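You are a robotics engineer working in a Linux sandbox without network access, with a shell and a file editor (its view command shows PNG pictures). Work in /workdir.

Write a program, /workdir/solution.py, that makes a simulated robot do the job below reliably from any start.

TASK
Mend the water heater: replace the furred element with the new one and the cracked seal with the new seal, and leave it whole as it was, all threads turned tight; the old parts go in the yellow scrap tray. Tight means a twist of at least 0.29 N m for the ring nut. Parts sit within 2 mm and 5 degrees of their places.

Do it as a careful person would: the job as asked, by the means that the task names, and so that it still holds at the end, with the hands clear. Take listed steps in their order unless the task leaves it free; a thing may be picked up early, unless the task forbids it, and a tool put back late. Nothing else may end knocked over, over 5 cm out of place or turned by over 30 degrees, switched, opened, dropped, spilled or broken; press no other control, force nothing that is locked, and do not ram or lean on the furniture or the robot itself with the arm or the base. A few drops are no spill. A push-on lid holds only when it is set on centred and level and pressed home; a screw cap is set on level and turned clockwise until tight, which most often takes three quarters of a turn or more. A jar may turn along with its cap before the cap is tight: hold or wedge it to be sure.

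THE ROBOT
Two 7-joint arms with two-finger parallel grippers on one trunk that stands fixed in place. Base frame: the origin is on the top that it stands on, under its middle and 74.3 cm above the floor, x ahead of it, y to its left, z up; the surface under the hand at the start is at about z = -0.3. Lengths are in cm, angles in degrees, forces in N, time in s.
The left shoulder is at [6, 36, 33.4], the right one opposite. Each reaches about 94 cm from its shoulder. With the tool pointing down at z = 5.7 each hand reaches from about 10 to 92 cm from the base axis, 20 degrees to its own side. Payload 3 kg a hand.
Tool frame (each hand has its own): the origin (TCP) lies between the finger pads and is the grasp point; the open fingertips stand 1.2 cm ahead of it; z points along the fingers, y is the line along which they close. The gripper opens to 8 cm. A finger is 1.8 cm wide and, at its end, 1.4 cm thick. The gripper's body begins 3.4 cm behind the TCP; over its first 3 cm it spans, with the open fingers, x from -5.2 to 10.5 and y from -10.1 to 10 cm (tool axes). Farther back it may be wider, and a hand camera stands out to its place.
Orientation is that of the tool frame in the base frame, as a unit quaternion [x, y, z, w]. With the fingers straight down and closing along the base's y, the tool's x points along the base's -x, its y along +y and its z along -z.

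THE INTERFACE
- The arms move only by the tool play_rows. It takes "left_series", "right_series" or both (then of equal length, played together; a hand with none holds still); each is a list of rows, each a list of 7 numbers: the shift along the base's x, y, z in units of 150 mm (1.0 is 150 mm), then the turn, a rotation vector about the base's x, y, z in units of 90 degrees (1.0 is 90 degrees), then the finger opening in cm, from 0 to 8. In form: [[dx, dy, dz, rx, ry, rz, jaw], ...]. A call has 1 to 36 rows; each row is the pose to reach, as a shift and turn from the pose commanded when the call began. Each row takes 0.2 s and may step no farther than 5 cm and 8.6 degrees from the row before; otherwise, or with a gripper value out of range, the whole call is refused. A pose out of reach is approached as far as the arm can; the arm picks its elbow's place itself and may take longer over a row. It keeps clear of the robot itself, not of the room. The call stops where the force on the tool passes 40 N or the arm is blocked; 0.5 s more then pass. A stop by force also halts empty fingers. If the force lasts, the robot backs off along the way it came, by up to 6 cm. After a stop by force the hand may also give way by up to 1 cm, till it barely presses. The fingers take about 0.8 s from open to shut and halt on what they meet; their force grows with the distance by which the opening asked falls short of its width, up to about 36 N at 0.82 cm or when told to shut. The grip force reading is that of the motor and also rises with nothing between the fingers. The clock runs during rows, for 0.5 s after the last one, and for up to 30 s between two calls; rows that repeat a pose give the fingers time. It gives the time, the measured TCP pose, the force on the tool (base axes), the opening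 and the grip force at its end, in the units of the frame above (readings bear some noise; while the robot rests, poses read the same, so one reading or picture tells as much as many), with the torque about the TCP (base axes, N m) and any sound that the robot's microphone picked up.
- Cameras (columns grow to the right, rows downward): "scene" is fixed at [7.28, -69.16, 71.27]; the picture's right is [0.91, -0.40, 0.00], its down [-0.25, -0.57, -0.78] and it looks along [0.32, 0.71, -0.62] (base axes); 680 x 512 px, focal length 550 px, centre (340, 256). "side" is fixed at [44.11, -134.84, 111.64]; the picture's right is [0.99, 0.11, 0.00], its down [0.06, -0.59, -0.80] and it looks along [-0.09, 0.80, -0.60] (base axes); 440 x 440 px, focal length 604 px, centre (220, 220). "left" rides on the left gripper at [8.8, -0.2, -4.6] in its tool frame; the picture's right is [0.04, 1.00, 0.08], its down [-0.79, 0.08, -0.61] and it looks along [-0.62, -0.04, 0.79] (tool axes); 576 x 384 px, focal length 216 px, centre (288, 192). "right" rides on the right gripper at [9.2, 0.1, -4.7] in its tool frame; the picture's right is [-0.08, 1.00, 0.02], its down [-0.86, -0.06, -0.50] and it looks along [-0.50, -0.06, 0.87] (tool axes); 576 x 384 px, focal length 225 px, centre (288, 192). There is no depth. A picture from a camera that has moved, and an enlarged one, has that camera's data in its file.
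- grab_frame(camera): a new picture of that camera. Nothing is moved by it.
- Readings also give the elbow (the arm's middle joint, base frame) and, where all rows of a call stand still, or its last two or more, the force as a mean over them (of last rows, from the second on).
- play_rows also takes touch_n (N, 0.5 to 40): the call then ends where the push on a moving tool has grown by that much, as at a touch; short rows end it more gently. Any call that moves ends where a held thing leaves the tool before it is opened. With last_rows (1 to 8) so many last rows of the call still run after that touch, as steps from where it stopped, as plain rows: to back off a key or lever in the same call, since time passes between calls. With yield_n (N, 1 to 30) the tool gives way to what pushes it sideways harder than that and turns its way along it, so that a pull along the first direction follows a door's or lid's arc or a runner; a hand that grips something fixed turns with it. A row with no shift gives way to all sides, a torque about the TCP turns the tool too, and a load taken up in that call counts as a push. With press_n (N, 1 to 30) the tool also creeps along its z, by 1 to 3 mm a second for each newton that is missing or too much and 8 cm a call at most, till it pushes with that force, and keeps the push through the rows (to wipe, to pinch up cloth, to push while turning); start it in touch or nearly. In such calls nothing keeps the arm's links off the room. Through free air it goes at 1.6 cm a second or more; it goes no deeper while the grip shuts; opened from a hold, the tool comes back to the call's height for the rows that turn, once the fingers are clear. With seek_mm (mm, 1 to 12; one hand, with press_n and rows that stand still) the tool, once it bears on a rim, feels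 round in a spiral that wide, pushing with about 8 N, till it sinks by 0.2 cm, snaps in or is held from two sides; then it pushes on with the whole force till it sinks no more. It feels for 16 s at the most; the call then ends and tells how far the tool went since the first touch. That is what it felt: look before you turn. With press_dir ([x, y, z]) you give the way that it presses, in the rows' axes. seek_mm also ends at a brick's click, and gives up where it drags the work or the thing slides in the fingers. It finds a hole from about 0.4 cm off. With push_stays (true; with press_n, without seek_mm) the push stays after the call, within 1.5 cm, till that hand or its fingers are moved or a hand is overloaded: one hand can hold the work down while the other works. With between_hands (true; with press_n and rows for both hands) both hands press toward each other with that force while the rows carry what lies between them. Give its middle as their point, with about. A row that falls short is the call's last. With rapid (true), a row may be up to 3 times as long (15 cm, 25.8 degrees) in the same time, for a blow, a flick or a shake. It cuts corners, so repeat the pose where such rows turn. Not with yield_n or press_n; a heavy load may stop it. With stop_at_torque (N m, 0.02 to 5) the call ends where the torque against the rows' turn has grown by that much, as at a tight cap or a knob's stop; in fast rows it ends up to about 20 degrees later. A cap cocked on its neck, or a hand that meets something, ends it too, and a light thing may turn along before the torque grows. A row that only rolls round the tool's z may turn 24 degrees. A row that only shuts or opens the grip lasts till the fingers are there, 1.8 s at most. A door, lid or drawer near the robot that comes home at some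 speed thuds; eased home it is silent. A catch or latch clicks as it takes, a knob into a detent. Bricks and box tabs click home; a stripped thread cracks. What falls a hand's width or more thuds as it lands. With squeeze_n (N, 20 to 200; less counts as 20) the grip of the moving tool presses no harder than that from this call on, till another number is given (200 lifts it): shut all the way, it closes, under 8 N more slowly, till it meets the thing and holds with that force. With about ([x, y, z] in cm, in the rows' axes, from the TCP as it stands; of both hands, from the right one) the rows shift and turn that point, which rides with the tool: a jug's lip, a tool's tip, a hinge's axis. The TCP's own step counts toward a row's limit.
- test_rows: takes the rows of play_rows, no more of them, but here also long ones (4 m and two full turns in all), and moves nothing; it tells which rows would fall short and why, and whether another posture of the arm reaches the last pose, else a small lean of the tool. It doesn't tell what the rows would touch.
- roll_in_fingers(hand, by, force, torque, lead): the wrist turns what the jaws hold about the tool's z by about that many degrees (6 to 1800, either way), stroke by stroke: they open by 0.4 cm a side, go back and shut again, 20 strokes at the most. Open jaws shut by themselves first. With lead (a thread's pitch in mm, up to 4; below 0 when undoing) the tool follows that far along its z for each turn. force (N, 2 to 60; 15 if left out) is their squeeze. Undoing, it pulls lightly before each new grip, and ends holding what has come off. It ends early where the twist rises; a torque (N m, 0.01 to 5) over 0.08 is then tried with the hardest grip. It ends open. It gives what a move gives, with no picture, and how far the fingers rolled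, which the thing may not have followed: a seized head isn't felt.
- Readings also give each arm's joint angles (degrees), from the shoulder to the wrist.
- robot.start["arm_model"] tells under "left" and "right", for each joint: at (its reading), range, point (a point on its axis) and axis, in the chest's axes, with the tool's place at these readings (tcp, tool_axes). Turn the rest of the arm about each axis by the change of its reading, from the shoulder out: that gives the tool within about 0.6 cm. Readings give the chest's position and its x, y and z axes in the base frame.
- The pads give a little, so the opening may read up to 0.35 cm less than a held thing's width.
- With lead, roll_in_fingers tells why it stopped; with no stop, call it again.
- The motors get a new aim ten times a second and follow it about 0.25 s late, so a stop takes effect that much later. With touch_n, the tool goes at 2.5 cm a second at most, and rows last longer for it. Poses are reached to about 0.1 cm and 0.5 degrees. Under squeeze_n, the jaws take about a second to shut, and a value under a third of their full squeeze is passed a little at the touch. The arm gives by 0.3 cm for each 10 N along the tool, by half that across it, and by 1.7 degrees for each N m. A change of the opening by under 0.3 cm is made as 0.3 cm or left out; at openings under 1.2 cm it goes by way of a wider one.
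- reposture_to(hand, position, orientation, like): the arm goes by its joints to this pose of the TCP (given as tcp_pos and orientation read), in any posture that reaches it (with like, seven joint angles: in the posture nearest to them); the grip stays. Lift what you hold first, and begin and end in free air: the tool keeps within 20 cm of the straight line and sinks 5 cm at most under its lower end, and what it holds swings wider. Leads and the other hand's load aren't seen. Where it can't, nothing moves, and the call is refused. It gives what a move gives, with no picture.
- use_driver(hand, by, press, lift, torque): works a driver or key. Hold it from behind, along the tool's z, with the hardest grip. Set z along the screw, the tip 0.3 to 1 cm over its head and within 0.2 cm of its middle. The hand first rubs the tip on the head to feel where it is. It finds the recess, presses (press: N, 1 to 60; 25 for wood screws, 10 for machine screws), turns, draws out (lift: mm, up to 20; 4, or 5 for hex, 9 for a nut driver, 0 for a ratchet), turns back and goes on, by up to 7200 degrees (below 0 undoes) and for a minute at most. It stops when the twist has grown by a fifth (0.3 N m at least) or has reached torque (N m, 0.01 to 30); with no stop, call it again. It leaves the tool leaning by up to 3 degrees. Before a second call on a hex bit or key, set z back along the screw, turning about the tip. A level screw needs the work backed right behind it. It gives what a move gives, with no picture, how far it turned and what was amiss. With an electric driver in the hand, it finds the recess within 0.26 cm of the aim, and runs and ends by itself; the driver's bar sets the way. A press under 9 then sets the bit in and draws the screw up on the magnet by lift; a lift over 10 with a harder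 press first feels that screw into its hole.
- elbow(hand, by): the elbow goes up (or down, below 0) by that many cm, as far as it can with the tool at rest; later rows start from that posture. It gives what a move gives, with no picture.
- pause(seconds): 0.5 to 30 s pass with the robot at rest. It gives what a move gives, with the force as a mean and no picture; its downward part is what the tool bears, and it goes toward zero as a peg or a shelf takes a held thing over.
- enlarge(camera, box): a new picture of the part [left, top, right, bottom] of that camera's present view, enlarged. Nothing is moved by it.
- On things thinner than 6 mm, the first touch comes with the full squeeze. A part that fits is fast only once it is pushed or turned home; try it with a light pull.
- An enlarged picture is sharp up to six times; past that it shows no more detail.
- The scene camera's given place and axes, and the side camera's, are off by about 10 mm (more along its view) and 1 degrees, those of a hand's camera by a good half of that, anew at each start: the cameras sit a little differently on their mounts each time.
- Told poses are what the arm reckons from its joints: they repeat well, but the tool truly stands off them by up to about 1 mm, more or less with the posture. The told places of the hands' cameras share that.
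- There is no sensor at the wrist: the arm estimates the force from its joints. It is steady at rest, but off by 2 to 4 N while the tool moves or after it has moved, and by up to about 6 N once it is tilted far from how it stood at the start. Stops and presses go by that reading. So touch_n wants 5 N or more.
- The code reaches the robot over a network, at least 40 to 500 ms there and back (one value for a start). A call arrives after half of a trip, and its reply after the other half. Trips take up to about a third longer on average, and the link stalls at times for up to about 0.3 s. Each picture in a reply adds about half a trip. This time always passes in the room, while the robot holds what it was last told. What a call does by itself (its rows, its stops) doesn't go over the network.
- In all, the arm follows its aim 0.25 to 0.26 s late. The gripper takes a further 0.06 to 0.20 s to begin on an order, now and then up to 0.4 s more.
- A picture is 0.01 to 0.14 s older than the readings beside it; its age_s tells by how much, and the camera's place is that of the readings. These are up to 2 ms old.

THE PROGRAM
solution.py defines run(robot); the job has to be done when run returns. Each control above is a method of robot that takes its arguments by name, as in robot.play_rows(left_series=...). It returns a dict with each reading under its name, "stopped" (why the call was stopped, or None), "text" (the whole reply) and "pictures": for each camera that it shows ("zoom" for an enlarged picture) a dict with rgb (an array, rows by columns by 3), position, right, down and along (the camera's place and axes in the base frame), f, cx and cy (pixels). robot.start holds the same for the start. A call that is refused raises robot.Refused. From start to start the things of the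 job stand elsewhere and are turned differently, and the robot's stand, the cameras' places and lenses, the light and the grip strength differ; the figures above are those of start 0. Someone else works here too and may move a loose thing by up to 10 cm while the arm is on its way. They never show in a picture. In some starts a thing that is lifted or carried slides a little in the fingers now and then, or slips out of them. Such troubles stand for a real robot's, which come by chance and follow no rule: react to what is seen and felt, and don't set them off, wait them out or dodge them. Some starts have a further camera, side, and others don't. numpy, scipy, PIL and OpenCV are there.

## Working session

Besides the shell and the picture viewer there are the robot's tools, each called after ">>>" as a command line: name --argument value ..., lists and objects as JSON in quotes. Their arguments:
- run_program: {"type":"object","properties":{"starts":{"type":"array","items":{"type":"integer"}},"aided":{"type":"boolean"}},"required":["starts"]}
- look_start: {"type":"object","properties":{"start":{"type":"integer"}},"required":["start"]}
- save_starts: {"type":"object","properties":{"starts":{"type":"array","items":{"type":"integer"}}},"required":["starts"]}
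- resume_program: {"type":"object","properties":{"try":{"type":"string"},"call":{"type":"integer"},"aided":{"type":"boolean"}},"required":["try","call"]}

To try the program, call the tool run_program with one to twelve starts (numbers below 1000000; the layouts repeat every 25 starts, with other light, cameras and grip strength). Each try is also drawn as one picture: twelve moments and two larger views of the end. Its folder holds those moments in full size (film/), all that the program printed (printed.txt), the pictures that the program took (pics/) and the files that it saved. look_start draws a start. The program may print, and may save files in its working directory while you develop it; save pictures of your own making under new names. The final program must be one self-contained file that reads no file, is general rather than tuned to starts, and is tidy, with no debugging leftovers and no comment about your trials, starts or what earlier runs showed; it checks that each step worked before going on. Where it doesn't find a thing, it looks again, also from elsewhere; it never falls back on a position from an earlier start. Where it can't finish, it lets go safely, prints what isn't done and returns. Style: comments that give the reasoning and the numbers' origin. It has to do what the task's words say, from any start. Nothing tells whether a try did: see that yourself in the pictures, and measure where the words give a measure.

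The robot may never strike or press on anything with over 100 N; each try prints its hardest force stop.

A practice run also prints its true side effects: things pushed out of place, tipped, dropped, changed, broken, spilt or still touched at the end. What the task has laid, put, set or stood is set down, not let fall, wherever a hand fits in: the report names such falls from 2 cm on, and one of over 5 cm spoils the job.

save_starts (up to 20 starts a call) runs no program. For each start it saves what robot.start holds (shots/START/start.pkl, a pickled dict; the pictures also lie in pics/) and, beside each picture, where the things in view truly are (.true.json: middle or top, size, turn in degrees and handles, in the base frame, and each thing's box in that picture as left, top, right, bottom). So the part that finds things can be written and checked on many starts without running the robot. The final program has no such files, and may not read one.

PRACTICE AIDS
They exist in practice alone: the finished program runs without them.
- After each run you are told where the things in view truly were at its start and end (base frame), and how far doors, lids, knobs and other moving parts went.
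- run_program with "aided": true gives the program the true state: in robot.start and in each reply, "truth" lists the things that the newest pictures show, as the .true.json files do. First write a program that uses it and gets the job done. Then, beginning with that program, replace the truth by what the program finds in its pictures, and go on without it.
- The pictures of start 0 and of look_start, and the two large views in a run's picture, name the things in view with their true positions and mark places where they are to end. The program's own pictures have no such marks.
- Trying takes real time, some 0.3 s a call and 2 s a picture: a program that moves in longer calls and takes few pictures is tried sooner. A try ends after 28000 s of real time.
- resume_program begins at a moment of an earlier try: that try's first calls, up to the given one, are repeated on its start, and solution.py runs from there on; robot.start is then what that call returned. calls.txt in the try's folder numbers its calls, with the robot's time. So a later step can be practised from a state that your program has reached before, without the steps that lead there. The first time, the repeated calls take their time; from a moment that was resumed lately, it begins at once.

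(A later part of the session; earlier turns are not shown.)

```bash
cd /workdir && cat dev/src/g_job.py
```

```text
# ----------------------------------------------------------------------------
# The job
# ----------------------------------------------------------------------------

HOVER, CLOSE = 9.0, 3.5  # heights over a grip from which the part is measured: the two views lie 15 degrees apart
ATTEMPTS = 8             # for each step; turning a part upright takes up to three of them
STROKE = 220             # of the wrist's 330 degrees; the rest is left to the elbow's drift
PITCH, THREAD = 0.3, 1.1  # the neck's thread: the distance between its turns, and its length
TIGHT = 0.45             # N m: the 0.29 asked for, and half as much again for the reading's noise


class Job:
    def __init__(self, robot):
        self.robot = robot
        self.bench = Bench()
        self.pilot = Pilot(robot, self.bench)
        self.scout = Scout(self.pilot, self.bench)
        self.pin_yaw = 0.0  # how the old element's pins stood in the heater

    @property
    def arm(self):
        return self.pilot.arm

    def run(self):
        bench = self.bench
        steps = [('find the heater and the parts', self.look_round),
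                 ('take the ring nut off', lambda: self.transfer(bench.nut, self.bench_places)),
                 ('put the furred element in the tray', lambda: self.transfer(bench.old_element, self.tray_places)),
                 ('put the cracked seal in the tray', lambda: self.transfer(bench.old_seal, self.tray_places)),
                 ('fit the new seal', lambda: self.transfer(bench.new_seal, self.heater_places)),
                 ('fit the new element', lambda: self.transfer(bench.new_element, self.heater_places)),
                 ('screw the ring nut on tight', lambda: self.transfer(bench.nut, self.heater_places))]
        del steps[:[n for n, _ in steps].index(STATE.get('step', steps[0][0]))]  # DEV
        try:
            while steps:
                self.persist(*steps[0])
                steps.pop(0)
            print('The heater is mended, and the old parts are in the tray.')
        except GiveUp as reason:
            print(f'Stopped: {reason}. Not done: ' + '; '.join(name for name, _ in steps) + '.')
        self.withdraw()

    def persist(self, name, attempt):
        """Repeats an attempt at a step till it says that the step is done."""
        for _ in range(ATTEMPTS):
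            DBG('==', name, 'call', STATE['n']); CHECKPOINT(self, name)  # DEV
            try:
                if attempt():
                    return
            except (Setback, self.robot.Refused) as setback:
                print(f'Trying again to {name}: {setback}.')
                self.recover()
        raise GiveUp(f'no attempt to {name} worked')

    def look_round(self):
        self.scout.explore()
        self.pin_yaw = turn_between(self.bench.heater.pose, self.bench.old_element.pose)[2]
        for thing in (self.bench.tray, self.bench.new_seal, self.bench.new_element):
            self.require(thing)  # better not to open the heater than to leave it open
        return True

    @staticmethod
    def require(thing):
        if not thing.found:
            raise GiveUp(f'the {thing.name} is nowhere to be seen')

    def transfer(self, part, places):
        """Takes a part to one of its places or, where no single grip leads there, to a place on the
        bench from which the next attempt stands a better chance. Returns whether it has arrived."""
        goals = [places, self.bench_places, self.turning_places]
        if not self.pilot.load:
            self.scout.survey(self.bench.loose_things())
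            self.require(part)
            self.pick(part, goals)
        return self.put(part, goals) == places

    # -- where parts go: rows of cost and pose ---------------------------------

    def bench_places(self, part):
        tips = [tip for tip in part.STAGES if tip < 45]
        return self.bench.free_places(part, tips, [arm.shoulder for arm in self.pilot.arms])

    def turning_places(self, part):
        tips = [tip for tip in part.STAGES if tip > 45]
        return self.bench.free_places(part, tips, [arm.shoulder for arm in self.pilot.arms])

    def tray_places(self, part):
        """An element stands taller than the gripper clears, so it has to leave room to put the seal in after it."""
        bench = self.bench
        self.require(bench.tray)
        places = [place for tip in part.STAGES for place in bench.tray_places(part, tip)]
        if bench.old_seal not in bench.stack or part is bench.old_seal:
            return places
        height, aside = bench.old_seal.grips()[-1]
        in_hand = np.linalg.inv(pointing_down(height * Z) @ shift(aside * Y))
        ways = self.pilot.placings(bench.old_seal, self.arm, in_hand, bench.tray_places(bench.old_seal, 0))
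        hands = [carry(way.tool, self.arm.body_points[::3])[:, :2] for way in itertools.islice(ways, 150)]
        if not hands:
            return places
        room = functools.cache(lambda x, y: length(np.array(hands) - (x, y)).min(axis=1).max())
        return [(cost + 5 * max(0, 5 - room(*pose[:2, 3].round(1))) ** 2, pose) for cost, pose in places]

    def heater_places(self, part):
        """The nut starts on top of its thread. The element's pins are to stand as the old ones did."""
        seat = shift(THREAD * part.scale * Z * isinstance(part, Nut)) @ self.bench.seat(part)
        held_element = isinstance(self.pilot.load, Element)  # its pins are found only as it is picked up
        return [(0, seat @ turn((self.pin_yaw + yaw) * Z)) for yaw in range(0, 360, 180 if held_element else 20)]

    # -- picking up and setting down ---------------------------------------------

    def approach(self, choices, height):
        """Takes a hand to a height over the best choice that it can reach. Returns that choice, if any."""
        best = list(itertools.islice(choices, 20))
        for choice in sorted(best, key=lambda each: each.arm is not best[0].arm):
            self.pilot.use(choice.arm)
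            if not choice.arm.calibrated:
                self.scout.calibrate()
            if self.pilot.hover_over(choice.tool, height):
                DBG('  go', choice.arm.name, np.round(place_of(choice.tool), 1), [np.round(v) for v in choice.arm.yaw_and_swing(choice.tool)], 'cost %.1f' % choice.cost, choice.label)  # DEV
                return choice
        return None

    def pick(self, part, goals):
        for places in goals:
            choice = self.approach(self.pilot.pickings(part, places(part)), HOVER)
            if choice:
                break
        else:
            raise GiveUp(f'no hand can get at the {part.name}')
        arm, grip, views = self.arm, np.linalg.inv(choice.place) @ choice.tool, []
        arm.set_jaw(part.OPENING)
        for height in (HOVER, CLOSE):
            arm.move(shift(height * Z) @ part.pose @ grip, pace=2)
            views.append(self.bench.close_up(arm, part, part.pose))
            if not part.locate(views, [part.pose]):
                self.lose(part)
                raise Setback(f'the {part.name} is not where it was')
            if length(place_of(part.pose @ grip - choice.tool)) > 1 or length(turn_between(choice.place, part.pose)) > 8:
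                raise Setback(f'the {part.name} lies otherwise than the grip was chosen for')
        if isinstance(part, Element) and lean(part.pose) < 10:
            tool = part.pose @ grip
            part.find_pins(views)
            grip = np.linalg.inv(part.pose) @ tool

        on_heater = length((part.pose - self.bench.seat(part))[:2, 3]) < 1
        if on_heater and isinstance(part, Nut):
            self.unscrew(part)
        else:
            tool = part.pose @ grip
            if self.lower(tool, 0.5) > 0.3:
                raise Setback(f'the fingers met something on the way down to the {part.name}')
            self.shut_on(part)
        self.pilot.load, self.pilot.in_hand = part, np.linalg.inv(arm.pose) @ part.pose
        if part in self.bench.stack:
            self.bench.stack.remove(part)
        # A part that snags is let be rather than dragged: none of them weighs a quarter of this pull.
        if arm.rise(2 + part.SLEEVE * part.scale * on_heater, pace=0.5, touch_n=25):
            raise Setback(f'the {part.name} does not come free')
        self.check_load()

    def shut_on(self, part):
        self.arm.set_jaw(0)
        if not part.fills(self.arm.gap):
            raise Setback(f'the fingers shut to {self.arm.gap} cm, which is not the {part.name}')

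    def check_load(self):
        """Measures how the part now lies in the fingers. It may have slid, or swung about their closing line."""
        pilot, arm, part = self.pilot, self.arm, self.pilot.load
        part.pose = arm.pose @ pilot.in_hand
        swings = [arm.pose @ turn(angle * Y) @ pilot.in_hand for angle in range(-48, 49, 8)]
        if not part.locate([self.bench.close_up(arm, part, part.pose)], [part.pose] + swings):
            raise Setback(f'the {part.name} is not to be seen in the fingers')
        DBG('   in hand', np.round(place_of(np.linalg.inv(arm.pose) @ part.pose - pilot.in_hand), 2), np.round(turn_between(pilot.in_hand, np.linalg.inv(arm.pose) @ part.pose), 1))  # DEV
        pilot.in_hand = np.linalg.inv(arm.pose) @ part.pose

    def lower(self, tool, pace, beyond=0.0, slack=0.3):
        """Goes down to a tool pose, or beyond it, till something bears the hand. Returns the height left.

        The force reading jumps when the arm sets off, so a touch more than slack
        above the pose counts only when it comes again at the same height."""
        arm, last = self.arm, np.inf
        while True:
            touched = arm.move(shift(-beyond * Z) @ tool, pace, touch_n=TOUCH_N)
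            left = arm.pose[2, 3] - tool[2, 3]
            DBG('   lower', touched, round(left, 2))  # DEV
            if not touched or left < slack or left > last - 0.2:
                return left
            last = left
            arm.move(shift((left + 0.5) * Z) @ tool)

    def put(self, part, goals):
        """Sets the held part on the first kind of place that can be reached, and returns that kind."""
        pilot, arm, bench = self.pilot, self.arm, self.bench
        for places in goals:
            depth = part.SLEEVE * part.scale if places == self.heater_places else 0
            choice = self.approach(pilot.placings(part, arm, pilot.in_hand, places(part)), max(depth + 3, HOVER))
            if choice:
                break
        else:
            raise GiveUp(f'there is no place to set the {part.name} down')
        if places == self.tray_places and not bench.tray.shows_in(look(arm)):
            before = bench.tray.pose
            self.scout.survey([bench.tray])
            if not bench.tray.found or length(place_of(bench.tray.pose - before)) > 1:
                raise Setback('the tray has been moved')
        for height in (depth + 3, depth + 0.7):
            pilot.travel(shift(height * Z) @ choice.place @ np.linalg.inv(pilot.in_hand))
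            self.check_load()
        tool = choice.place @ np.linalg.inv(pilot.in_hand)
        if length(place_of(tool - choice.tool)) > 1 or length(turn_between(choice.tool, tool)) > 8:
            raise Setback(f'the {part.name} has slid in the fingers')
        arm.move(shift((depth + 0.6) * Z) @ tool)
        if depth > 1 and self.lower(shift(0.6 * Z) @ tool, 0.3) > 0.3 or self.lower(tool, 0.12, beyond=0.8) > 0.35:
            raise Setback(f'the {part.name} caught on something on the way down')

        pilot.load, part.pose = None, choice.place
        if places == self.heater_places and isinstance(part, Nut):
            self.screw_down(part)
        self.let_go(part)
        view = bench.close_up(arm, part, part.pose)
        if not part.locate([view], [part.pose]):
            self.lose(part)
            raise Setback(f'the {part.name} did not stay where it was put')
        if places == self.heater_places:
            self.check_seat(part, view)
        return places

    def let_go(self, part):
        self.arm.set_jaw(part.OPENING)
        self.arm.rise(5, pace=1)

    def lose(self, part):
        part.found = False
        if part in self.bench.stack:
            self.bench.stack.remove(part)

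    def check_seat(self, part, view):
        """The task allows 2 mm and 5 degrees. Seal and element may ride a little higher till the nut draws them down."""
        if isinstance(part, Element):
            part.find_pins([view])
        seat = self.bench.seat(part) @ turn(self.pin_yaw * Z)
        neck = (SEAL_SEAT - part.SEAT) * part.scale * Z
        offset = carry(part.pose, neck) - carry(seat, neck)
        twist = wrap(turn_between(seat, part.pose)[2], 180) * isinstance(part, Element)
        DBG('  seat', part.name, np.round(offset, 2), 'lean %.1f twist %.1f' % (lean(part.pose), twist))  # DEV
        if (length(offset[:2]) > 0.2 or offset[2] > (0.2 if isinstance(part, Nut) else 0.35)
                or lean(part.pose) > 6 or abs(twist) > 3):
            raise Setback(f'the {part.name} does not sit right')
        self.bench.stack.append(part)

    # -- the ring nut ------------------------------------------------------------

    def regrip(self, nut, yaw):
        """Takes a new grip on the nut, turned by yaw from the middle of the wrist's range.
        The fingers open only just enough, since they sweep all round the neck."""
        place = np.r_[self.bench.heater.pose[:2, 3], nut.pose[2, 3] + nut.grips()[0][0]]
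        tool = pointing_down(place, self.arm.middle_yaw(place) + yaw)
        self.arm.set_jaw(nut.WIDTH * nut.scale + 1.1)
        self.arm.move(shift((self.arm.pose[2, 3] - place[2]) * Z) @ tool)
        self.arm.move(tool, pace=1)
        self.shut_on(nut)

    def twist(self, nut, angle, pace, **options):
        """Turns the gripped nut along its thread. Returns whether a torque that was asked for stopped it."""
        before = self.arm.yaw_and_swing(self.arm.pose)[0]
        stopped = self.arm.roll(angle, pace, PITCH, **options)
        rise = nut.pose[2, 3] - self.bench.seat(nut)[2, 3] + PITCH * (self.arm.yaw_and_swing(self.arm.pose)[0] - before) / 360
        nut.pose = shift(np.clip(rise, 0, THREAD * nut.scale) * Z) @ self.bench.seat(nut)
        return stopped

    def unscrew(self, nut):
        """Turns the nut anticlockwise, stroke by stroke, till it follows a light pull. Ends holding it."""
        for _ in range(2 * int(THREAD / PITCH * 360 / STROKE + 1)):  # twice what the thread takes
            self.regrip(nut, -STROKE / 2)
            self.twist(nut, STROKE, 12)
            if not self.arm.rise(0.8, pace=0.1, touch_n=8):
                nut.pose = shift(0.8 * Z) @ nut.pose
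                return
        raise Setback('the ring nut does not come off')

    def screw_down(self, nut):
        """Turns the nut clockwise till it has stopped the hand three times running. A fast stroke
        is also stopped by the jolt of setting off, so only slow turns from a new grip prove it tight."""
        arm, refusals, yaw = self.arm, 0, -STROKE / 2
        for _ in range(40):
            if yaw < 20 - STROKE / 2:
                yaw = STROKE / 2
            self.regrip(nut, yaw)
            if refusals:
                stopped = self.twist(nut, -15, 1.5, stop_at_torque=TIGHT)
            else:
                stopped = self.twist(nut, -STROKE / 2 - yaw, 7, stop_at_torque=0.35)
            refusals = refusals + 1 if stopped else 0
            if refusals == 3:
                return
            yaw = arm.yaw_and_swing(arm.pose)[0] - arm.middle_yaw(place_of(arm.pose))
        raise Setback('the ring nut does not come tight')

    # -- when something has gone wrong ---------------------------------------------

    def recover(self):
        """Gets the hand clear after a setback, and notes a part that it has lost."""
        pilot, arm = self.pilot, self.arm
        arm.read(self.robot.pause(seconds=2))  # what has fallen comes to rest
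        if pilot.load and arm.gap < 0.5 * pilot.load.WIDTH:
            pilot.load.pose = arm.pose @ pilot.in_hand
            self.lose(pilot.load)
            pilot.load = None
        with contextlib.suppress(Setback):  # the next attempt starts from wherever the hand has got to
            if not pilot.load:
                arm.set_jaw(max(arm.jaw, arm.gap + 1))
            arm.rise(np.clip(self.bench.level + 25 - arm.pose[2, 3], 0, 10), pace=1)

    def withdraw(self):
        """Sets down by touch whatever is still held, and lifts the hand clear."""
        pilot, arm, part = self.pilot, self.arm, self.pilot.load
        with contextlib.suppress(Setback):
            if part:
                places = self.bench_places(part) + self.turning_places(part)
                self.approach(pilot.placings(part, arm, pilot.in_hand, places), HOVER)
                self.lower(shift((self.bench.level - arm.pose[2, 3]) * Z) @ arm.pose, 0.3)
                self.let_go(part)
            arm.rise(max(0, self.bench.level + 35 - arm.pose[2, 3]))


def run(robot):
    Job(robot).run()
```

```bash
cd /workdir && cat dev/src/a_geom.py dev/src/b_motion.py dev/src/d_things.py
```

```text
import contextlib
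import functools
import heapq
import itertools
from collections import namedtuple

import cv2
import numpy as np
from scipy.spatial.transform import Rotation


class Setback(Exception):
    """A step went wrong in a way that a new look and another attempt may cure."""


class GiveUp(Exception):
    """The job cannot be finished."""


# ----------------------------------------------------------------------------
# Geometry. Lengths are in cm and angles in degrees. A pose is a 4 x 4 matrix;
# a frame is a pose that also enlarges a thing's model to its true size.
# ----------------------------------------------------------------------------

X, Y, Z = np.eye(3)


def shift(offset):
    pose = np.eye(4)
    pose[:3, 3] = offset
    return pose


def turn(vector):
    """The turn about a vector by its length in degrees."""
    pose = np.eye(4)
    pose[:3, :3] = Rotation.from_rotvec(vector, degrees=True).as_matrix()
    return pose


def grown(size):
    """The enlargement by one factor, or by one for each axis."""
    return np.diag(np.r_[np.ones(3) * size, 1])


def turn_between(start, end):
    """The rotation vector, in base axes, that takes one pose's axes to another's."""
    return Rotation.from_matrix(end[:3, :3] @ start[:3, :3].T).as_rotvec(degrees=True)


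def carry(pose, points):
    return points @ pose[:3, :3].T + pose[:3, 3]


def place_of(pose):
    return pose[:3, 3].copy()


def length(vectors):
    return np.linalg.norm(vectors, axis=-1)


def unit(vectors):
    return vectors / np.maximum(length(vectors), 1e-9)[..., None]


def heading(vector):
    return np.degrees(np.arctan2(vector[1], vector[0]))


def lean(pose):
    """The angle between a pose's z axis and the vertical."""
    return np.degrees(np.arctan2(length(pose[:2, 2]), pose[2, 2]))


def wrap(angle, period=360):
    return (angle + period / 2) % period - period / 2


def pointing_down(place, yaw=0.0, tilt=0.0):
    """A tool pose. Tilt is about the closing line and raises the camera's side."""
    return shift(place) @ turn(yaw * Z) @ turn((180 + tilt) * Y)


def box_points(low, high, spacing=1.5):
    """Points all over the faces of a box."""
    ticks = [np.linspace(a, b, int(np.ceil(abs(b - a) / spacing)) + 1) for a, b in zip(low, high)]
    points = np.array(list(itertools.product(*ticks)))
    return points[(np.isclose(points, low) | np.isclose(points, high)).any(axis=1)]


def spokes(count):
    """Unit vectors spread evenly round the z axis."""
    angles = np.arange(count) * 2 * np.pi / count
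    return np.c_[np.cos(angles), np.sin(angles), np.zeros(count)]


class Solid:
    """A convex body, given by the outward normals and offsets of its faces."""

    def __init__(self, normals, offsets):
        self.normals, self.offsets = np.array(normals, float), np.array(offsets, float)

    @classmethod
    def box(cls, low, high):
        return cls(np.r_[-np.eye(3), np.eye(3)], np.r_[-np.array(low), high])

    @classmethod
    def drum(cls, radius, bottom, top):
        return cls(np.r_[spokes(16), [-Z, Z]], [radius] * 16 + [-bottom, top])

    def at(self, frame):
        normals = self.normals @ np.linalg.inv(frame[:3, :3])
        return Solid(unit(normals), (self.offsets + normals @ frame[:3, 3]) / length(normals))

    def distance(self, points):
        """How far points lie outside; near corners it errs on the safe side."""
        return (points @ self.normals.T - self.offsets).max(axis=-1)

    def hides(self, eye, points, skin):
        """Which points the body, grown by skin, hides from an eye."""
        room = self.offsets + skin - self.normals @ eye
        rate = (points - eye) @ self.normals.T
        crossing = room / np.where(np.abs(rate) < 1e-9, 1e-9, rate)
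        enters = np.where(rate < 0, crossing, 0).max(axis=1, initial=0)
        leaves = np.where(rate >= 0, crossing, 1).min(axis=1, initial=1)
        return enters < leaves


# ----------------------------------------------------------------------------
# The arms
# ----------------------------------------------------------------------------

ROW_CM, ROW_DEGREES = 15.0, 90.0  # the units of play_rows
FINGERTIP = 1.2                   # the fingertips stand this far ahead of the TCP
TOUCH_N = 6.0                     # clear of the 2 to 4 N that the force is off in motion


class Arm:
    """One arm: its readings, its kinematics, its bulk and checked moves."""

    def __init__(self, robot, name):
        self.robot, self.name = robot, name
        start = robot.start
        self.read(start)
        self.jaw = min(8.0, self.gap)
        self.parked = self.calibrated = False

        model = start['arm_model'][name]
        chest = shift(start['chest position'])
        chest[:3, :3] = np.transpose(start['chest axes'])
        tool = shift(model['tcp'])
        tool[:3, :3] = np.transpose(model['tool_axes'])
        self.model_tool = chest @ tool
        self.model_joints = np.array(model['at'])
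        self.joint_points = carry(chest, np.array(model['point']))
        self.joint_axes = unit(np.array(model['axis']) @ chest[:3, :3].T)
        self.joint_ranges = np.array(model['range'])
        self.shoulder = self.joint_points[0]
        # The tool's yaw, counted from the arm's heading, at the middle of the last joint's range.
        self.easy_yaw = -self.joint_ranges[6].mean() * self.joint_axes[0, 2]

        self.mount = np.linalg.inv(self.pose) @ camera_pose(start['pictures'][name])
        self.camera_error = np.eye(4)  # the camera's true pose in its told frame, once calibrated
        self.body_points = np.concatenate([box_points(*box) for box in self.body_boxes()])

    def read(self, reply):
        self.pose = shift(reply[self.name + '_tcp_pos'])
        self.pose[:3, :3] = Rotation.from_quat(reply[self.name + '_orientation']).as_matrix()
        self.gap = reply[self.name + '_finger_gap']
        self.force = np.array(reply[self.name + '_force'])
        self.twist = reply[self.name + '_ft_torque'][2]
        self.joints = np.array(reply[self.name + '_joint angles'])

    # -- kinematics ----------------------------------------------------------

    def forward(self, joints):
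        """For many postures: the tool poses, and a point on and the axis of each joint."""
        moved = np.tile(np.eye(4), (len(joints), 1, 1))
        points, axes = [], []
        for angles, point, axis in zip((joints - self.model_joints).T, self.joint_points, self.joint_axes):
            points.append(moved[:, :3, :3] @ point + moved[:, :3, 3])
            axes.append(moved[:, :3, :3] @ axis)
            step = np.tile(np.eye(4), (len(joints), 1, 1))
            step[:, :3, :3] = Rotation.from_rotvec(np.outer(angles, axis), degrees=True).as_matrix()
            step[:, :3, 3] = point - step[:, :3, :3] @ point
            moved = moved @ step
        return moved @ self.model_tool, np.stack(points, 1), np.stack(axes, 1)

    def postures(self, poses):
        """Elbow-up postures for tool poses: joint angles, joint places, degrees left to the limits."""
        poses = np.array(poses)
        joints = np.tile([0.0, 20, 0, 120, 0, 40, 0], (len(poses), 1))  # half stretched, tool down
        sense = self.joint_axes[0, 2]
        for row, pose in zip(joints, poses):
            bearing = heading(place_of(pose) - self.shoulder)
            row[0], row[6] = sense * bearing, sense * (bearing - self.yaw_and_swing(pose)[0])
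        free = [0, 1, 3, 4, 5, 6]  # the third joint stays at zero, which keeps the elbow up
        for _ in range(15):
            tools, points, axes = self.forward(joints)
            spin = Rotation.from_matrix(poses[:, :3, :3] @ tools[:, :3, :3].transpose(0, 2, 1)).as_rotvec()
            # A radian counts as 30 cm, about a link's length.
            error = np.c_[(poses[:, :3, 3] - tools[:, :3, 3]) / 30, spin]
            rates = np.concatenate([np.cross(axes, tools[:, None, :3, 3] - points) / 30, axes], 2)[:, free]
            step = np.linalg.solve(rates @ rates.transpose(0, 2, 1) + 1e-3 * np.eye(6), rates @ error[..., None])
            joints[:, free] += np.degrees(np.clip(step[..., 0], -0.5, 0.5))
        spare = np.minimum(joints - self.joint_ranges[:, 0], self.joint_ranges[:, 1] - joints)
        return joints, points, np.where(length(error) < 0.01, spare.min(axis=1), -99)

    def middle_yaw(self, place):
        """The yaw of a tool that points down at a place, at the middle of the wrist's range."""
        return heading(place - self.shoulder) + self.easy_yaw

    def yaw_and_swing(self, pose):
        """A tool pose as a yaw, unwrapped into the wrist's range, and a swing off the vertical."""
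        quaternion = Rotation.from_matrix((pose @ turn(-180 * Y))[:3, :3]).as_quat()
        middle = self.middle_yaw(place_of(pose))
        yaw = middle + wrap(2 * np.degrees(np.arctan2(quaternion[2], quaternion[3])) - middle)
        level = pointing_down(place_of(pose), yaw)
        return yaw, level[:3, :3].T @ turn_between(level, pose)

    # -- bulk ----------------------------------------------------------------

    @staticmethod
    def finger_boxes(opening):
        """Each finger's tip, as the robot's data give it, and its cranked shank."""
        half = opening / 2
        right = [((-0.9, half, -0.7), (0.9, half + 1.4, FINGERTIP)),
                 ((-1.1, half + 0.3, -3.4), (1.1, half + 2.7, -0.3))]
        return right + [((a[0], -b[1], a[2]), (b[0], -a[1], b[2])) for a, b in right]

    @staticmethod
    @functools.cache
    def finger_points(opening):
        return np.concatenate([box_points(*box, spacing=0.8) for box in Arm.finger_boxes(opening)])

    def body_boxes(self):
        """Gripper body, side box, camera, its bracket and the wrist, as seen from the side."""
        lens = place_of(self.mount)
        return [((-2.2, -10.3, -14), (2.2, 10.3, -3.4)),
                ((-5.2, -1.8, -8), (-2.2, 1.8, -4.4)),
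                (lens + (-1.9, -1.6, -3.5), lens + (2.0, 1.6, 0.4)),
                ((2.2, -0.6, -9.6), (7.5, 0.6, -6.6)),
                ((-4.2, -4.2, -29), (4.2, 4.2, -11))]

    # -- moves ---------------------------------------------------------------

    def path(self, start, end, pace):
        """Poses from start to end, at most pace apart. They swing round the shoulder,
        so that the arm never has to fold up more on the way than at either end."""
        def unpack(pose):
            offset = place_of(pose) - self.shoulder
            yaw, swing = self.yaw_and_swing(pose)
            return np.r_[length(offset[:2]), heading(offset), offset[2], yaw, swing]

        first, last = unpack(start), unpack(end)
        if length(place_of(end) - place_of(start)) < 20 and length(turn_between(start, end)) < 20:
            last[3] = first[3] + wrap(last[3] - first[3])  # a small move never goes the long way round
        change = last - first
        travel = length(change[:3] * (1, np.radians(max(first[0], last[0])), 1))
        count = int(max(travel / pace, (abs(change[3]) + length(change[4:])) / 8.0)) + 1  # 8.6 degrees a row
        poses = []
        for share in np.arange(1, count + 1) / count:
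            now = first + share * change
            place = self.shoulder + carry(turn(now[1] * Z), np.array([now[0], 0, now[2]]))
            poses.append(pointing_down(place, now[3]) @ turn(now[4:]))
        return poses

    def rows(self, start, poses):
        return [[*(place_of(pose) - place_of(start)) / ROW_CM, *turn_between(start, pose) / ROW_DEGREES, self.jaw]
                for pose in poses]

    def play(self, rows, **options):
        """Plays rows. Returns whether a stop that was asked for ended them; other stops are setbacks."""
        reply = self.robot.play_rows(**{self.name + '_series': np.array(rows, float).tolist()}, **options)
        self.read(reply)
        self.parked = False
        stop = reply['stopped']
        LOG(self, rows, options, reply)  # DEV
        if stop and 'asked' not in stop:
            raise Setback(stop.split(';')[0])
        if 'out of reach' in reply['text']:
            raise Setback('a pose was out of reach')
        return bool(stop)

    def follow(self, poses, **options):
        """Goes through poses, in calls short enough to keep each turn under 180 degrees."""
        start = self.pose
        for index in range(0, len(poses), 21):
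            part = poses[index:index + 21]
            if self.play(self.rows(start, part + part[-1:]), **options):  # the repeated row lets it settle
                return True
            start = part[-1]
        return False

    def move(self, pose, pace=3.0, **options):
        return self.follow(self.path(self.pose, pose, pace), **options)

    def rise(self, height, pace=2.0, **options):
        return self.move(shift(height * Z) @ self.pose, pace, **options)

    def can_follow(self, poses):
        """Asks the robot, which also knows its own body, whether the poses are in reach."""
        stride = len(poses) // 36 + 1
        rows = self.rows(self.pose, poses[::-1][::stride][::-1])
        answer = self.robot.test_rows(**{self.name + '_series': np.array(rows, float).tolist()})
        if 'fall short' in answer['text']: DBG('   test', self.name, np.round(place_of(poses[-1]), 1), answer['text'][answer['text'].find('('):][:150])  # DEV
        return 'fall short' not in answer['text']

    def set_jaw(self, opening, **options):
        self.jaw = float(np.clip(opening, 0, 8))
        self.play([[0, 0, 0, 0, 0, 0, self.jaw]] * 3, **options)

    def roll(self, angle, pace, lead=0.0, **options):
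        """Turns about the vertical through the TCP, rising by lead for each turn anticlockwise."""
        count = int(np.ceil(abs(angle) / pace))
        angles = np.arange(1, count + 1) * angle / count
        return self.play([[0, 0, lead * a / 360 / ROW_CM, 0, 0, a / ROW_DEGREES, self.jaw] for a in angles], **options)


def camera_pose(picture):
    pose = shift(picture['position'])
    axes = np.array([picture['right'], picture['down'], picture['along']]).T
    pose[:3, :3] = Rotation.from_matrix(axes).as_matrix()
    return pose


# ----------------------------------------------------------------------------
# The shapes of the things, triangulated from close pictures. They give
# proportions only: sizes and places are measured when the job is done. Each
# part's frame is at the middle of its foot, with z along its axis.
# ----------------------------------------------------------------------------

NUT_BODY = Lathe([(2.5, 0, SHARP, 0), (2.91, 0, ROUGH, ROUGH), (2.91, 3.05, 0, 0), (2.82, 3.13, 2 * SHARP, 0),
                  (1.5, 3.13, SHARP, 0), (1.5, 2.64, 0, 0), (2.5, 2.64, 0, 0)])
SEAL_BODY = Lathe([(1.96, 0.13, SHARP, 0), (2.08, 0, 0, 0), (2.38, 0, SHARP, SHARP), (2.38, 0.9, SHARP, 0),
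                   (2.08, 0.9, SHARP, 0), (1.96, 0.77, 0, 0)])
COIL = Lathe([(0, 0.27, 0, 0), (1.53, 0.27, ROUGH, ROUGH), (1.56, 7.91, 0, 0), (0, 7.91, 0, 0)])
FLANGE = Lathe([(0, 7.91, 0, 0), (2.3, 7.91, SHARP, SHARP), (2.28, 8.43, SHARP, 0), (0, 8.43, 0, 0)])
HEAD = Lathe([(0, 8.44, 0, 0), (1.37, 8.44, SHARP, SHARP), (1.37, 11.16, SHARP, 0), (1.17, 11.37, SHARP, 0),
              (0, 11.37, 0, 0)])
PINS = [Lathe([(0, 11.37, 0, 0), (0.19, 11.37, SHARP, SHARP), (0.18, 11.88, SHARP, 0), (0, 11.88, 0, 0)], side * Y)
        for side in (-0.62, 0.62)]
TANK = Lathe([(1.77, 0.65, 0, 0), (2.38, 0.65, 0, 2 * SHARP), (2.38, 9.8, 0, 0), (1.77, 9.8, 0, 0)])
NECK = Lathe([(1.77, 9.8, 0, 0), (2.45, 9.8, 2 * SHARP, SHARP), (2.44, 11.22, 2 * SHARP, 0), (2.34, 11.32, 0, 0),
              (1.94, 11.32, 0, 0), (1.77, 11.63, SHARP, 0)])

# How high above the bench each part's foot sits in the whole heater.
SEAL_SEAT, ELEMENT_SEAT, NUT_SEAT = 11.32, 4.31, 10.22
CASING = [((6.9, -7.59, 0), (7.26, 7.59, 13.1)), ((4.12, -7.59, 0), (7.26, -7.3, 13.1)),
          ((4.12, 7.3, 0), (7.26, 7.59, 13.1))]


def heater_shape(*lathes):
    plate_top = [(x, y, 0.65) for x, y in ((7, -8.58), (-4.46, -8.58), (-4.46, 8.58), (7, 8.58))]
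    casing_top = [(x, y, 13.1) for x, y in ((4.12, -7.59), (7.26, -7.59), (7.26, 7.59), (4.12, 7.59))]
    return Shape([TANK, *lathes], [plate_top, casing_top], [Solid.box(*box) for box in CASING])


WHOLE_HEATER = heater_shape(NUT_BODY.raised(NUT_SEAT), HEAD.raised(ELEMENT_SEAT))
HEATER_SOLIDS = [Solid.box((-4.46, -8.58, 0), (8.0, 8.58, 0.65)),   # plate
                 Solid.box((4.12, -7.59, 0), (7.26, 7.59, 13.1)),   # casing
                 Solid.box((-0.8, -6.8, 0), (5.0, 6.8, 9.0)),       # pipes
                 Solid.drum(2.5, 0, SEAL_SEAT), Solid.drum(1.9, 0, 11.63)]

STAND = Shape([Lathe([(0, 0, 0, 0), (4.02, 0, 0, 0), (4.02, 0.62, 2 * SHARP, 0), (0, 0.62, 0, 0)]),
               Lathe([(1.8, 8.3, 0, 0), (2.6, 8.3, 0, 0), (2.6, 8.92, 2 * SHARP, 0), (1.8, 8.92, 2 * SHARP, 0)])],
              spacing=0.6)
STAND_SOLIDS = [Solid.drum(4.1, 0, 0.7), Solid.drum(2.8, 0, 9.0)]

TRAY_HALF, TRAY_RIM, TRAY_FLOOR = np.array([9.5, 8.5]), 3.0, 0.4
TRAY = Shape(chains=[[(*TRAY_HALF * corner, TRAY_RIM) for corner in ((1, 1), (-1, 1), (-1, -1), (1, -1), (1, 1))]],
             spacing=0.5, tolerance=2 * ROUGH)
TRAY_SOLIDS = [Solid.box((*-TRAY_HALF, 0), (*TRAY_HALF, TRAY_FLOOR))] + [
    Solid.box(low, (*TRAY_HALF, TRAY_RIM)).at(turn(yaw * Z))
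    for low in ((8.6, -8.5, 0), (-9.5, 7.6, 0)) for yaw in (0, 180)]

# The leaflet leans back on an easel; its frame is at the middle of its lower edge.
LEAFLET = Shape(chains=[[(0, -21.3, 0.3), (0, 21.3, 0.3), (15.3, 21.3, 27), (15.3, -21.3, 27), (0, -21.3, 0.3)]],
                spacing=1.2, tolerance=3 * ROUGH)
LEAFLET_SOLIDS = [Solid([unit(np.array([-27, 0, 15.3])), X, Y, -Y, Z], [0.8, 19.6, 21.8, 21.8, 27.5])]

WALL_FOOT = Shape(chains=[[(0, -25, 0), (0, 25, 0)]], spacing=1.0)
ROBOT_SOLIDS = [Solid.drum(6, -2, 10), Solid.drum(4, -2, 100)] + [
    solid.at(shift((6, side, 0))) for side in (-36, 36)
    for solid in (Solid.drum(8, -2, 25), Solid.box((-12, -10.5, -2), (10.5, 10.5, 1)))]
```

```bash
cd /workdir && cat dev/src/e_bench.py
```

```text
# ----------------------------------------------------------------------------
# What is known about the bench
# ----------------------------------------------------------------------------

# Shares of a thing's outline that lie on edges. In plain sight about nine tenths do;
# laid over other things, about half can be made to.
LIKELY, SEEN, SURE, PLAIN = 0.55, 0.65, 0.8, 0.9

Sighting = namedtuple('Sighting', 'pose size shares')


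class Thing:
    """Something that stands flat on the bench: its looks, its bulk and where it was last seen."""

    SPREADS = (1, 1, 0, 0, 0, 5)  # how far a first guess at its pose may be off

    def __init__(self, name, shape, solids, step, yaws=(0,), stretches=()):
        self.name, self.shape, self.solids = name, shape, solids
        self.step, self.yaws = step, yaws                # how finely the bench is searched for it
        self.stretches = np.reshape(stretches, (-1, 3))  # the ways in which its size is unknown
        self.pose, self.size, self.middle, self.found = None, np.ones(3), 0.0, False

    @property
    def frame(self):
        return self.pose @ grown(self.size)

    def rests(self):
        """The ways it may lie on a level surface, in groups, the likeliest first."""
        return [[turn(yaw * Z) for yaw in self.yaws]]

    def measure(self, pose, views, reach):
        """Refines a guess at its pose that is right within reach."""
        def guess(numbers):
            return nudged(pose, numbers, self.middle), self.size * (1 + numbers[6:] @ self.stretches)

        def to_cameras(numbers):
            better, size = guess(numbers)
            return np.linalg.inv([view.pose for view in views]) @ better @ grown(size)

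        spreads = self.SPREADS + (0.05,) * len(self.stretches)
        numbers, shares = fit(self.shape, views, to_cameras, spreads, np.geomspace(reach, 0.1, 8))
        return Sighting(*guess(numbers), shares)

    def accept(self, sighting):
        self.pose, self.size, self.found = sighting.pose, sighting.size, True
        CHECK(self, sighting)  # DEV

    def shows_in(self, view):
        """Whether a view shows it where it was last seen."""
        to_camera = np.linalg.inv(view.pose) @ self.frame
        return Sight(view, self.shape, to_camera, 0.2).share(to_camera) > SEEN


class Part(Thing):
    """A round part of the heater. Each kind states:

    LATHES   its shape
    SEAT     the height of its foot in the heater
    SLEEVE   how far it slides into or over the heater on the way there
    WIDTH    what the fingers read when they hold it; OPENING, how far they open for it
    RESTS    the leans at which it may come to lie; STAGES, those at which it may be set down
    grips()  the TCP's height over its foot and distance from its axis, the best first
    """

    SPREADS = (0.5, 0.5, 0.5, 4, 4, 0)

    def __init__(self, name, size):
        drums = [(lathe.corners[:, 0].max(), lathe.corners[:, 1].min(), lathe.corners[:, 1].max())
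                 for lathe in self.LATHES]
        super().__init__(name, Shape(self.LATHES), [Solid.drum(*drum) for drum in drums], step=0.4)
        self.scale, self.size = size, np.full(3, size)
        self.hull = size * np.concatenate([spokes(12) * drum[0] + z * Z for drum in drums for z in drum[1:]] + [[0 * Z]])
        self.middle = self.hull[:, 2].max() / 2

    def resting(self, tip):
        """Its pose when it leans by tip and touches a level surface, with its middle over the origin."""
        pose = turn(tip * Y) @ shift(-self.middle * Z)
        return shift(-carry(pose, self.hull)[:, 2].min() * Z) @ pose

    def rests(self):
        return [[turn(yaw * Z) @ self.resting(tip) for yaw in range(0, 360, 12 if tip % 180 else 360)]
                for tip in self.RESTS]

    def locate(self, views, guesses):
        """Measures it close to the first guess, or else to another. Returns whether the last view shows it."""
        def best_of(poses, reach, *known):
            return max([*known, *(self.measure(pose, views, reach) for pose in poses)], key=lambda each: each.shares[-1])

        best = best_of(guesses[:1], 0.3)
        if best.shares[-1] < SURE:
            frames = [shift(height * Z) @ pose @ grown(self.size) for pose in guesses for height in (-1, -0.5, 0, 0.5)]
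            frames = sweep(self.shape, frames, views[-1:], 1.5, 0.2)[:3]
            best = best_of([guesses[0]] + [frame @ grown(1 / self.size) for frame in frames], 0.6, best)
        for _ in range(2):  # rims run side by side, 0.3 cm apart, and a fit may have settled on the wrong one
            if best.shares[-1] < PLAIN:
                best = best_of([shift(0.3 * spoke) @ best.pose for spoke in spokes(6)], 0.3, best)
        if best.shares[-1] > SEEN:
            self.accept(best)
        else: DBG('  not located', self.name, best.shares, place_of(best.pose))  # DEV
        return best.shares[-1] > SEEN

    def grasps(self):
        """Rows of cost, a label shared by grasps that differ only by a turn about its axis, and tool pose."""
        level = heading(self.pose[2]) if 20 < lean(self.pose) < 160 else 0  # this yaw closes the fingers level
        rows = []
        for (rank, (height, aside)), tilt in itertools.product(enumerate(self.grips()), range(-180, 180, 10)):
            grip = pointing_down(height * Z, level, tilt) @ shift(aside * Y)
            for yaw in range(0, 360, 15):
                tool = self.pose @ turn(yaw * Z) @ grip
                slant = 180 - lean(tool)
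                if slant < 58 and abs(tool[2, 1]) < (0.35 if level == 0 else 0.1):
                    rows.append((slant / 4 + rank, (rank, tilt), tool))
        return rows

    def fills(self, gap):
        """Whether the fingers' gap fits it: the pads give by up to 0.35 cm, and its width varies round it."""
        return abs(gap - self.WIDTH * self.scale) < min(0.4, self.WIDTH / 2)


class Nut(Part):
    LATHES, SEAT, SLEEVE, WIDTH, OPENING = [NUT_BODY], NUT_SEAT, 6.0, 5.75, 8.0
    # It falls onto its foot from a lean of 20 degrees, and onto its side from 100.
    RESTS, STAGES = (0, 180, 90, 20, 160), (0, 10, 20, 90, 100)

    def grips(self):
        # On the heater the element's pins stand SLEEVE over the nut's foot, and the gripper's
        # body, 3.4 cm behind the TCP, has to stay 0.45 cm above them.
        return [(self.SLEEVE * self.scale - 2.95, 0), (1.7, 0), (0.5, 0)]


class Element(Part):
    LATHES, SEAT, SLEEVE, WIDTH, OPENING = [COIL, FLANGE, HEAD], ELEMENT_SEAT, 7.9, 2.72, 5.5
    # Lying, it rests on its flange and its tip, 85 degrees from upright, unless one end is propped up.
    RESTS, STAGES = (0, 85, 70, 100), (0, 85)

    def grips(self):
        return [(10.3 * self.scale, 0)]  # the head, with the fingertips 0.7 cm above the flange

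    def find_pins(self, views):
        """Turns its pose about its axis till the y axis runs through the two pins."""
        pins = Shape(PINS, spacing=0.1)
        frames = [self.frame @ turn(yaw * Z) for yaw in range(-90, 90, 6)]
        frame = max(frames, key=lambda each: match(pins, each, views, np.zeros((1, 3)), 0.06)[0])
        from_base = np.linalg.inv([view.pose for view in views])
        numbers, shares = fit(pins, views, lambda trial: from_base @ nudged(frame, trial),
                              (0.03, 0.03, 0.03, 0, 0, 5), (0.12, 0.08, 0.05, 0.05))
        self.pose = frame @ turn(numbers[3:]) @ grown(1 / self.size)
        CHECK(self, Sighting(self.pose, self.size, shares), 'pins')  # DEV


class Seal(Part):
    LATHES, SEAT, SLEEVE, WIDTH, OPENING = [SEAL_BODY], SEAL_SEAT, 0.3, 0.43, 1.8
    RESTS, STAGES = (0, 25, 45), (0,)

    def grips(self):
        # By its wall, so that it stays round, with the fingertips 0.3 or 0.5 cm above its foot:
        # the heater's spigot stands 0.3 cm high inside it.
        return [(FINGERTIP + over, side * 2.17 * self.scale) for over in (0.3, 0.5) for side in (1, -1)]


class Bench:
    """The things on the bench, and the room that they leave."""

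    def __init__(self):
        self.heater = Thing('heater', WHOLE_HEATER, HEATER_SOLIDS, 1.0, range(-60, 61, 10))  # open side to the robot
        self.leaflet = Thing('leaflet', LEAFLET, LEAFLET_SOLIDS, 1.0, range(-40, 41, 5), [(1, 1, 1)])
        self.wall = Thing('wall', WALL_FOOT, [Solid([-X], [0])], 1.0, range(-20, 21, 2))
        self.tray = Thing('scrap tray', TRAY, TRAY_SOLIDS, 1.0, range(0, 180, 8), [X, Y])
        self.stand = Thing('element stand', STAND, STAND_SOLIDS, 0.5, stretches=[(1, 1, 1)])
        self.level = 0.0  # the robot stands on the bench, so this is right within a centimetre
        self.parts, self.stack = [], []  # all five parts; those in the heater, in the order they go in

    def stock(self):
        """Adds the parts. They are made for this heater, so they share its size."""
        size = self.heater.size[0]
        self.nut = Nut('ring nut', size)
        self.old_seal, self.new_seal = Seal('cracked seal', size), Seal('new seal', size)
        self.old_element, self.new_element = Element('furred element', size), Element('new element', size)
        self.stack = [self.old_seal, self.old_element, self.nut]
        self.parts = [self.new_seal, self.new_element] + self.stack
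        for part in self.stack:
            part.pose, part.found = self.seat(part), True

    def seat(self, part):
        return self.heater.pose @ shift(part.SEAT * part.scale * Z)

    def loose_things(self):
        return [self.leaflet, self.tray, self.stand] + [part for part in self.parts if part not in self.stack]

    def heater_shape(self):
        if not self.parts or self.nut in self.stack:
            return WHOLE_HEATER
        return heater_shape(NECK, *[lathe.raised(part.SEAT) for part in self.stack for lathe in part.LATHES])

    def solids(self, without=None):
        """All that stands on the bench, the robot's camera mast and the feet of its arms included."""
        things = [self.heater, self.leaflet, self.wall, self.tray, self.stand] + self.parts
        return ROBOT_SOLIDS + [solid.at(thing.frame) for thing in things if thing.found and thing is not without
                               for solid in thing.solids]

    def close_up(self, arm, part, pose):
        """An enlarged picture of a part in a pose, screened by what stands near the line of sight."""
        sight = np.linspace(place_of(arm.pose @ arm.mount), carry(pose, part.middle * Z), 20)
        screens = [solid for solid in self.solids(without=part) if solid.distance(sight).min() < part.middle + 3]
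        return look(arm, part.shape, pose @ grown(part.size), screens)

    def haunts(self, thing):
        """Where to look for a thing, the likeliest places first: poses, and how far round them."""
        rests = thing.rests()
        floor = self.level + 0.3 * isinstance(thing, Part)  # a part may lie in the tray or on the heater's plate
        if thing is self.wall:  # it is beyond the hands' starting places
            yield [shift((80, y, floor)) @ rest for y in (-25, 25) for rest in rests[0]], 20
            return
        if isinstance(thing, Part) and not any(type(part) is type(thing) for part in self.stack):
            yield [shift(height * Z) @ self.seat(thing) for height in np.arange(0.3, thing.SLEEVE + 0.5, 0.5)], 1.5
        if thing.pose is not None:
            for group in rests:
                yield [shift((*thing.pose[:2, 3], floor)) @ rest for rest in group], 15
        for group in rests[:3]:  # all that the arms reach, in squares of 24 cm
            yield [shift((x, y, floor)) @ rest for x in (14, 38, 62) for y in range(-48, 49, 24) for rest in group], 12

    def free_places(self, part, tips, shoulders):
        """Rows of cost and pose for a part on the bare bench: roomy, near the heater, in easy reach."""
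        ticks = np.arange(-27, 28, 3)
        spots = place_of(self.heater.pose) + [(x, y, 0) for x in ticks for y in ticks]
        room = np.min([solid.distance(spots + 0.3 * Z) for solid in self.solids(without=part)], axis=0)
        costs = 2 * np.maximum(0, 10 - room) + 0.1 * length(spots - place_of(self.heater.pose))
        for shoulder in shoulders:  # an arm is at ease from 36 to 68 cm out
            costs += 0.5 * np.maximum(0, abs(length((spots - shoulder)[:, :2]) - 52) - 16)
        best = [index for index in np.argsort(costs) if room[index] > max(part.middle, 3) + 1][:10]
        places = []
        for index, tip, yaw in itertools.product(best, tips, range(0, 360, 20)):
            # A part laid down is to be taken again from its upper end, so that end should face the robot.
            facing = abs(wrap(yaw - 180)) / 10 if tip > 45 else tip
            places.append((costs[index] + facing, shift(spots[index]) @ turn(yaw * Z) @ part.resting(tip)))
        return places

    def tray_places(self, part, tip):
        """Rows of cost and pose for a part wholly on the tray's floor, which ends 1.5 cm inside its rim."""
        half = TRAY_HALF * self.tray.size[:2] - 1.5
        shares = np.linspace(-1, 1, 5)
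        places = []
        for x, y, yaw in itertools.product(shares, shares, range(0, 360, 20)):
            pose = shift((*(half - 2.7) * (x, y), TRAY_FLOOR)) @ turn(yaw * Z) @ part.resting(tip)
            if (np.abs(carry(pose, part.hull)[:, :2]) < half).all():
                places.append((np.hypot(x, y), self.tray.pose @ pose))
        return places
```

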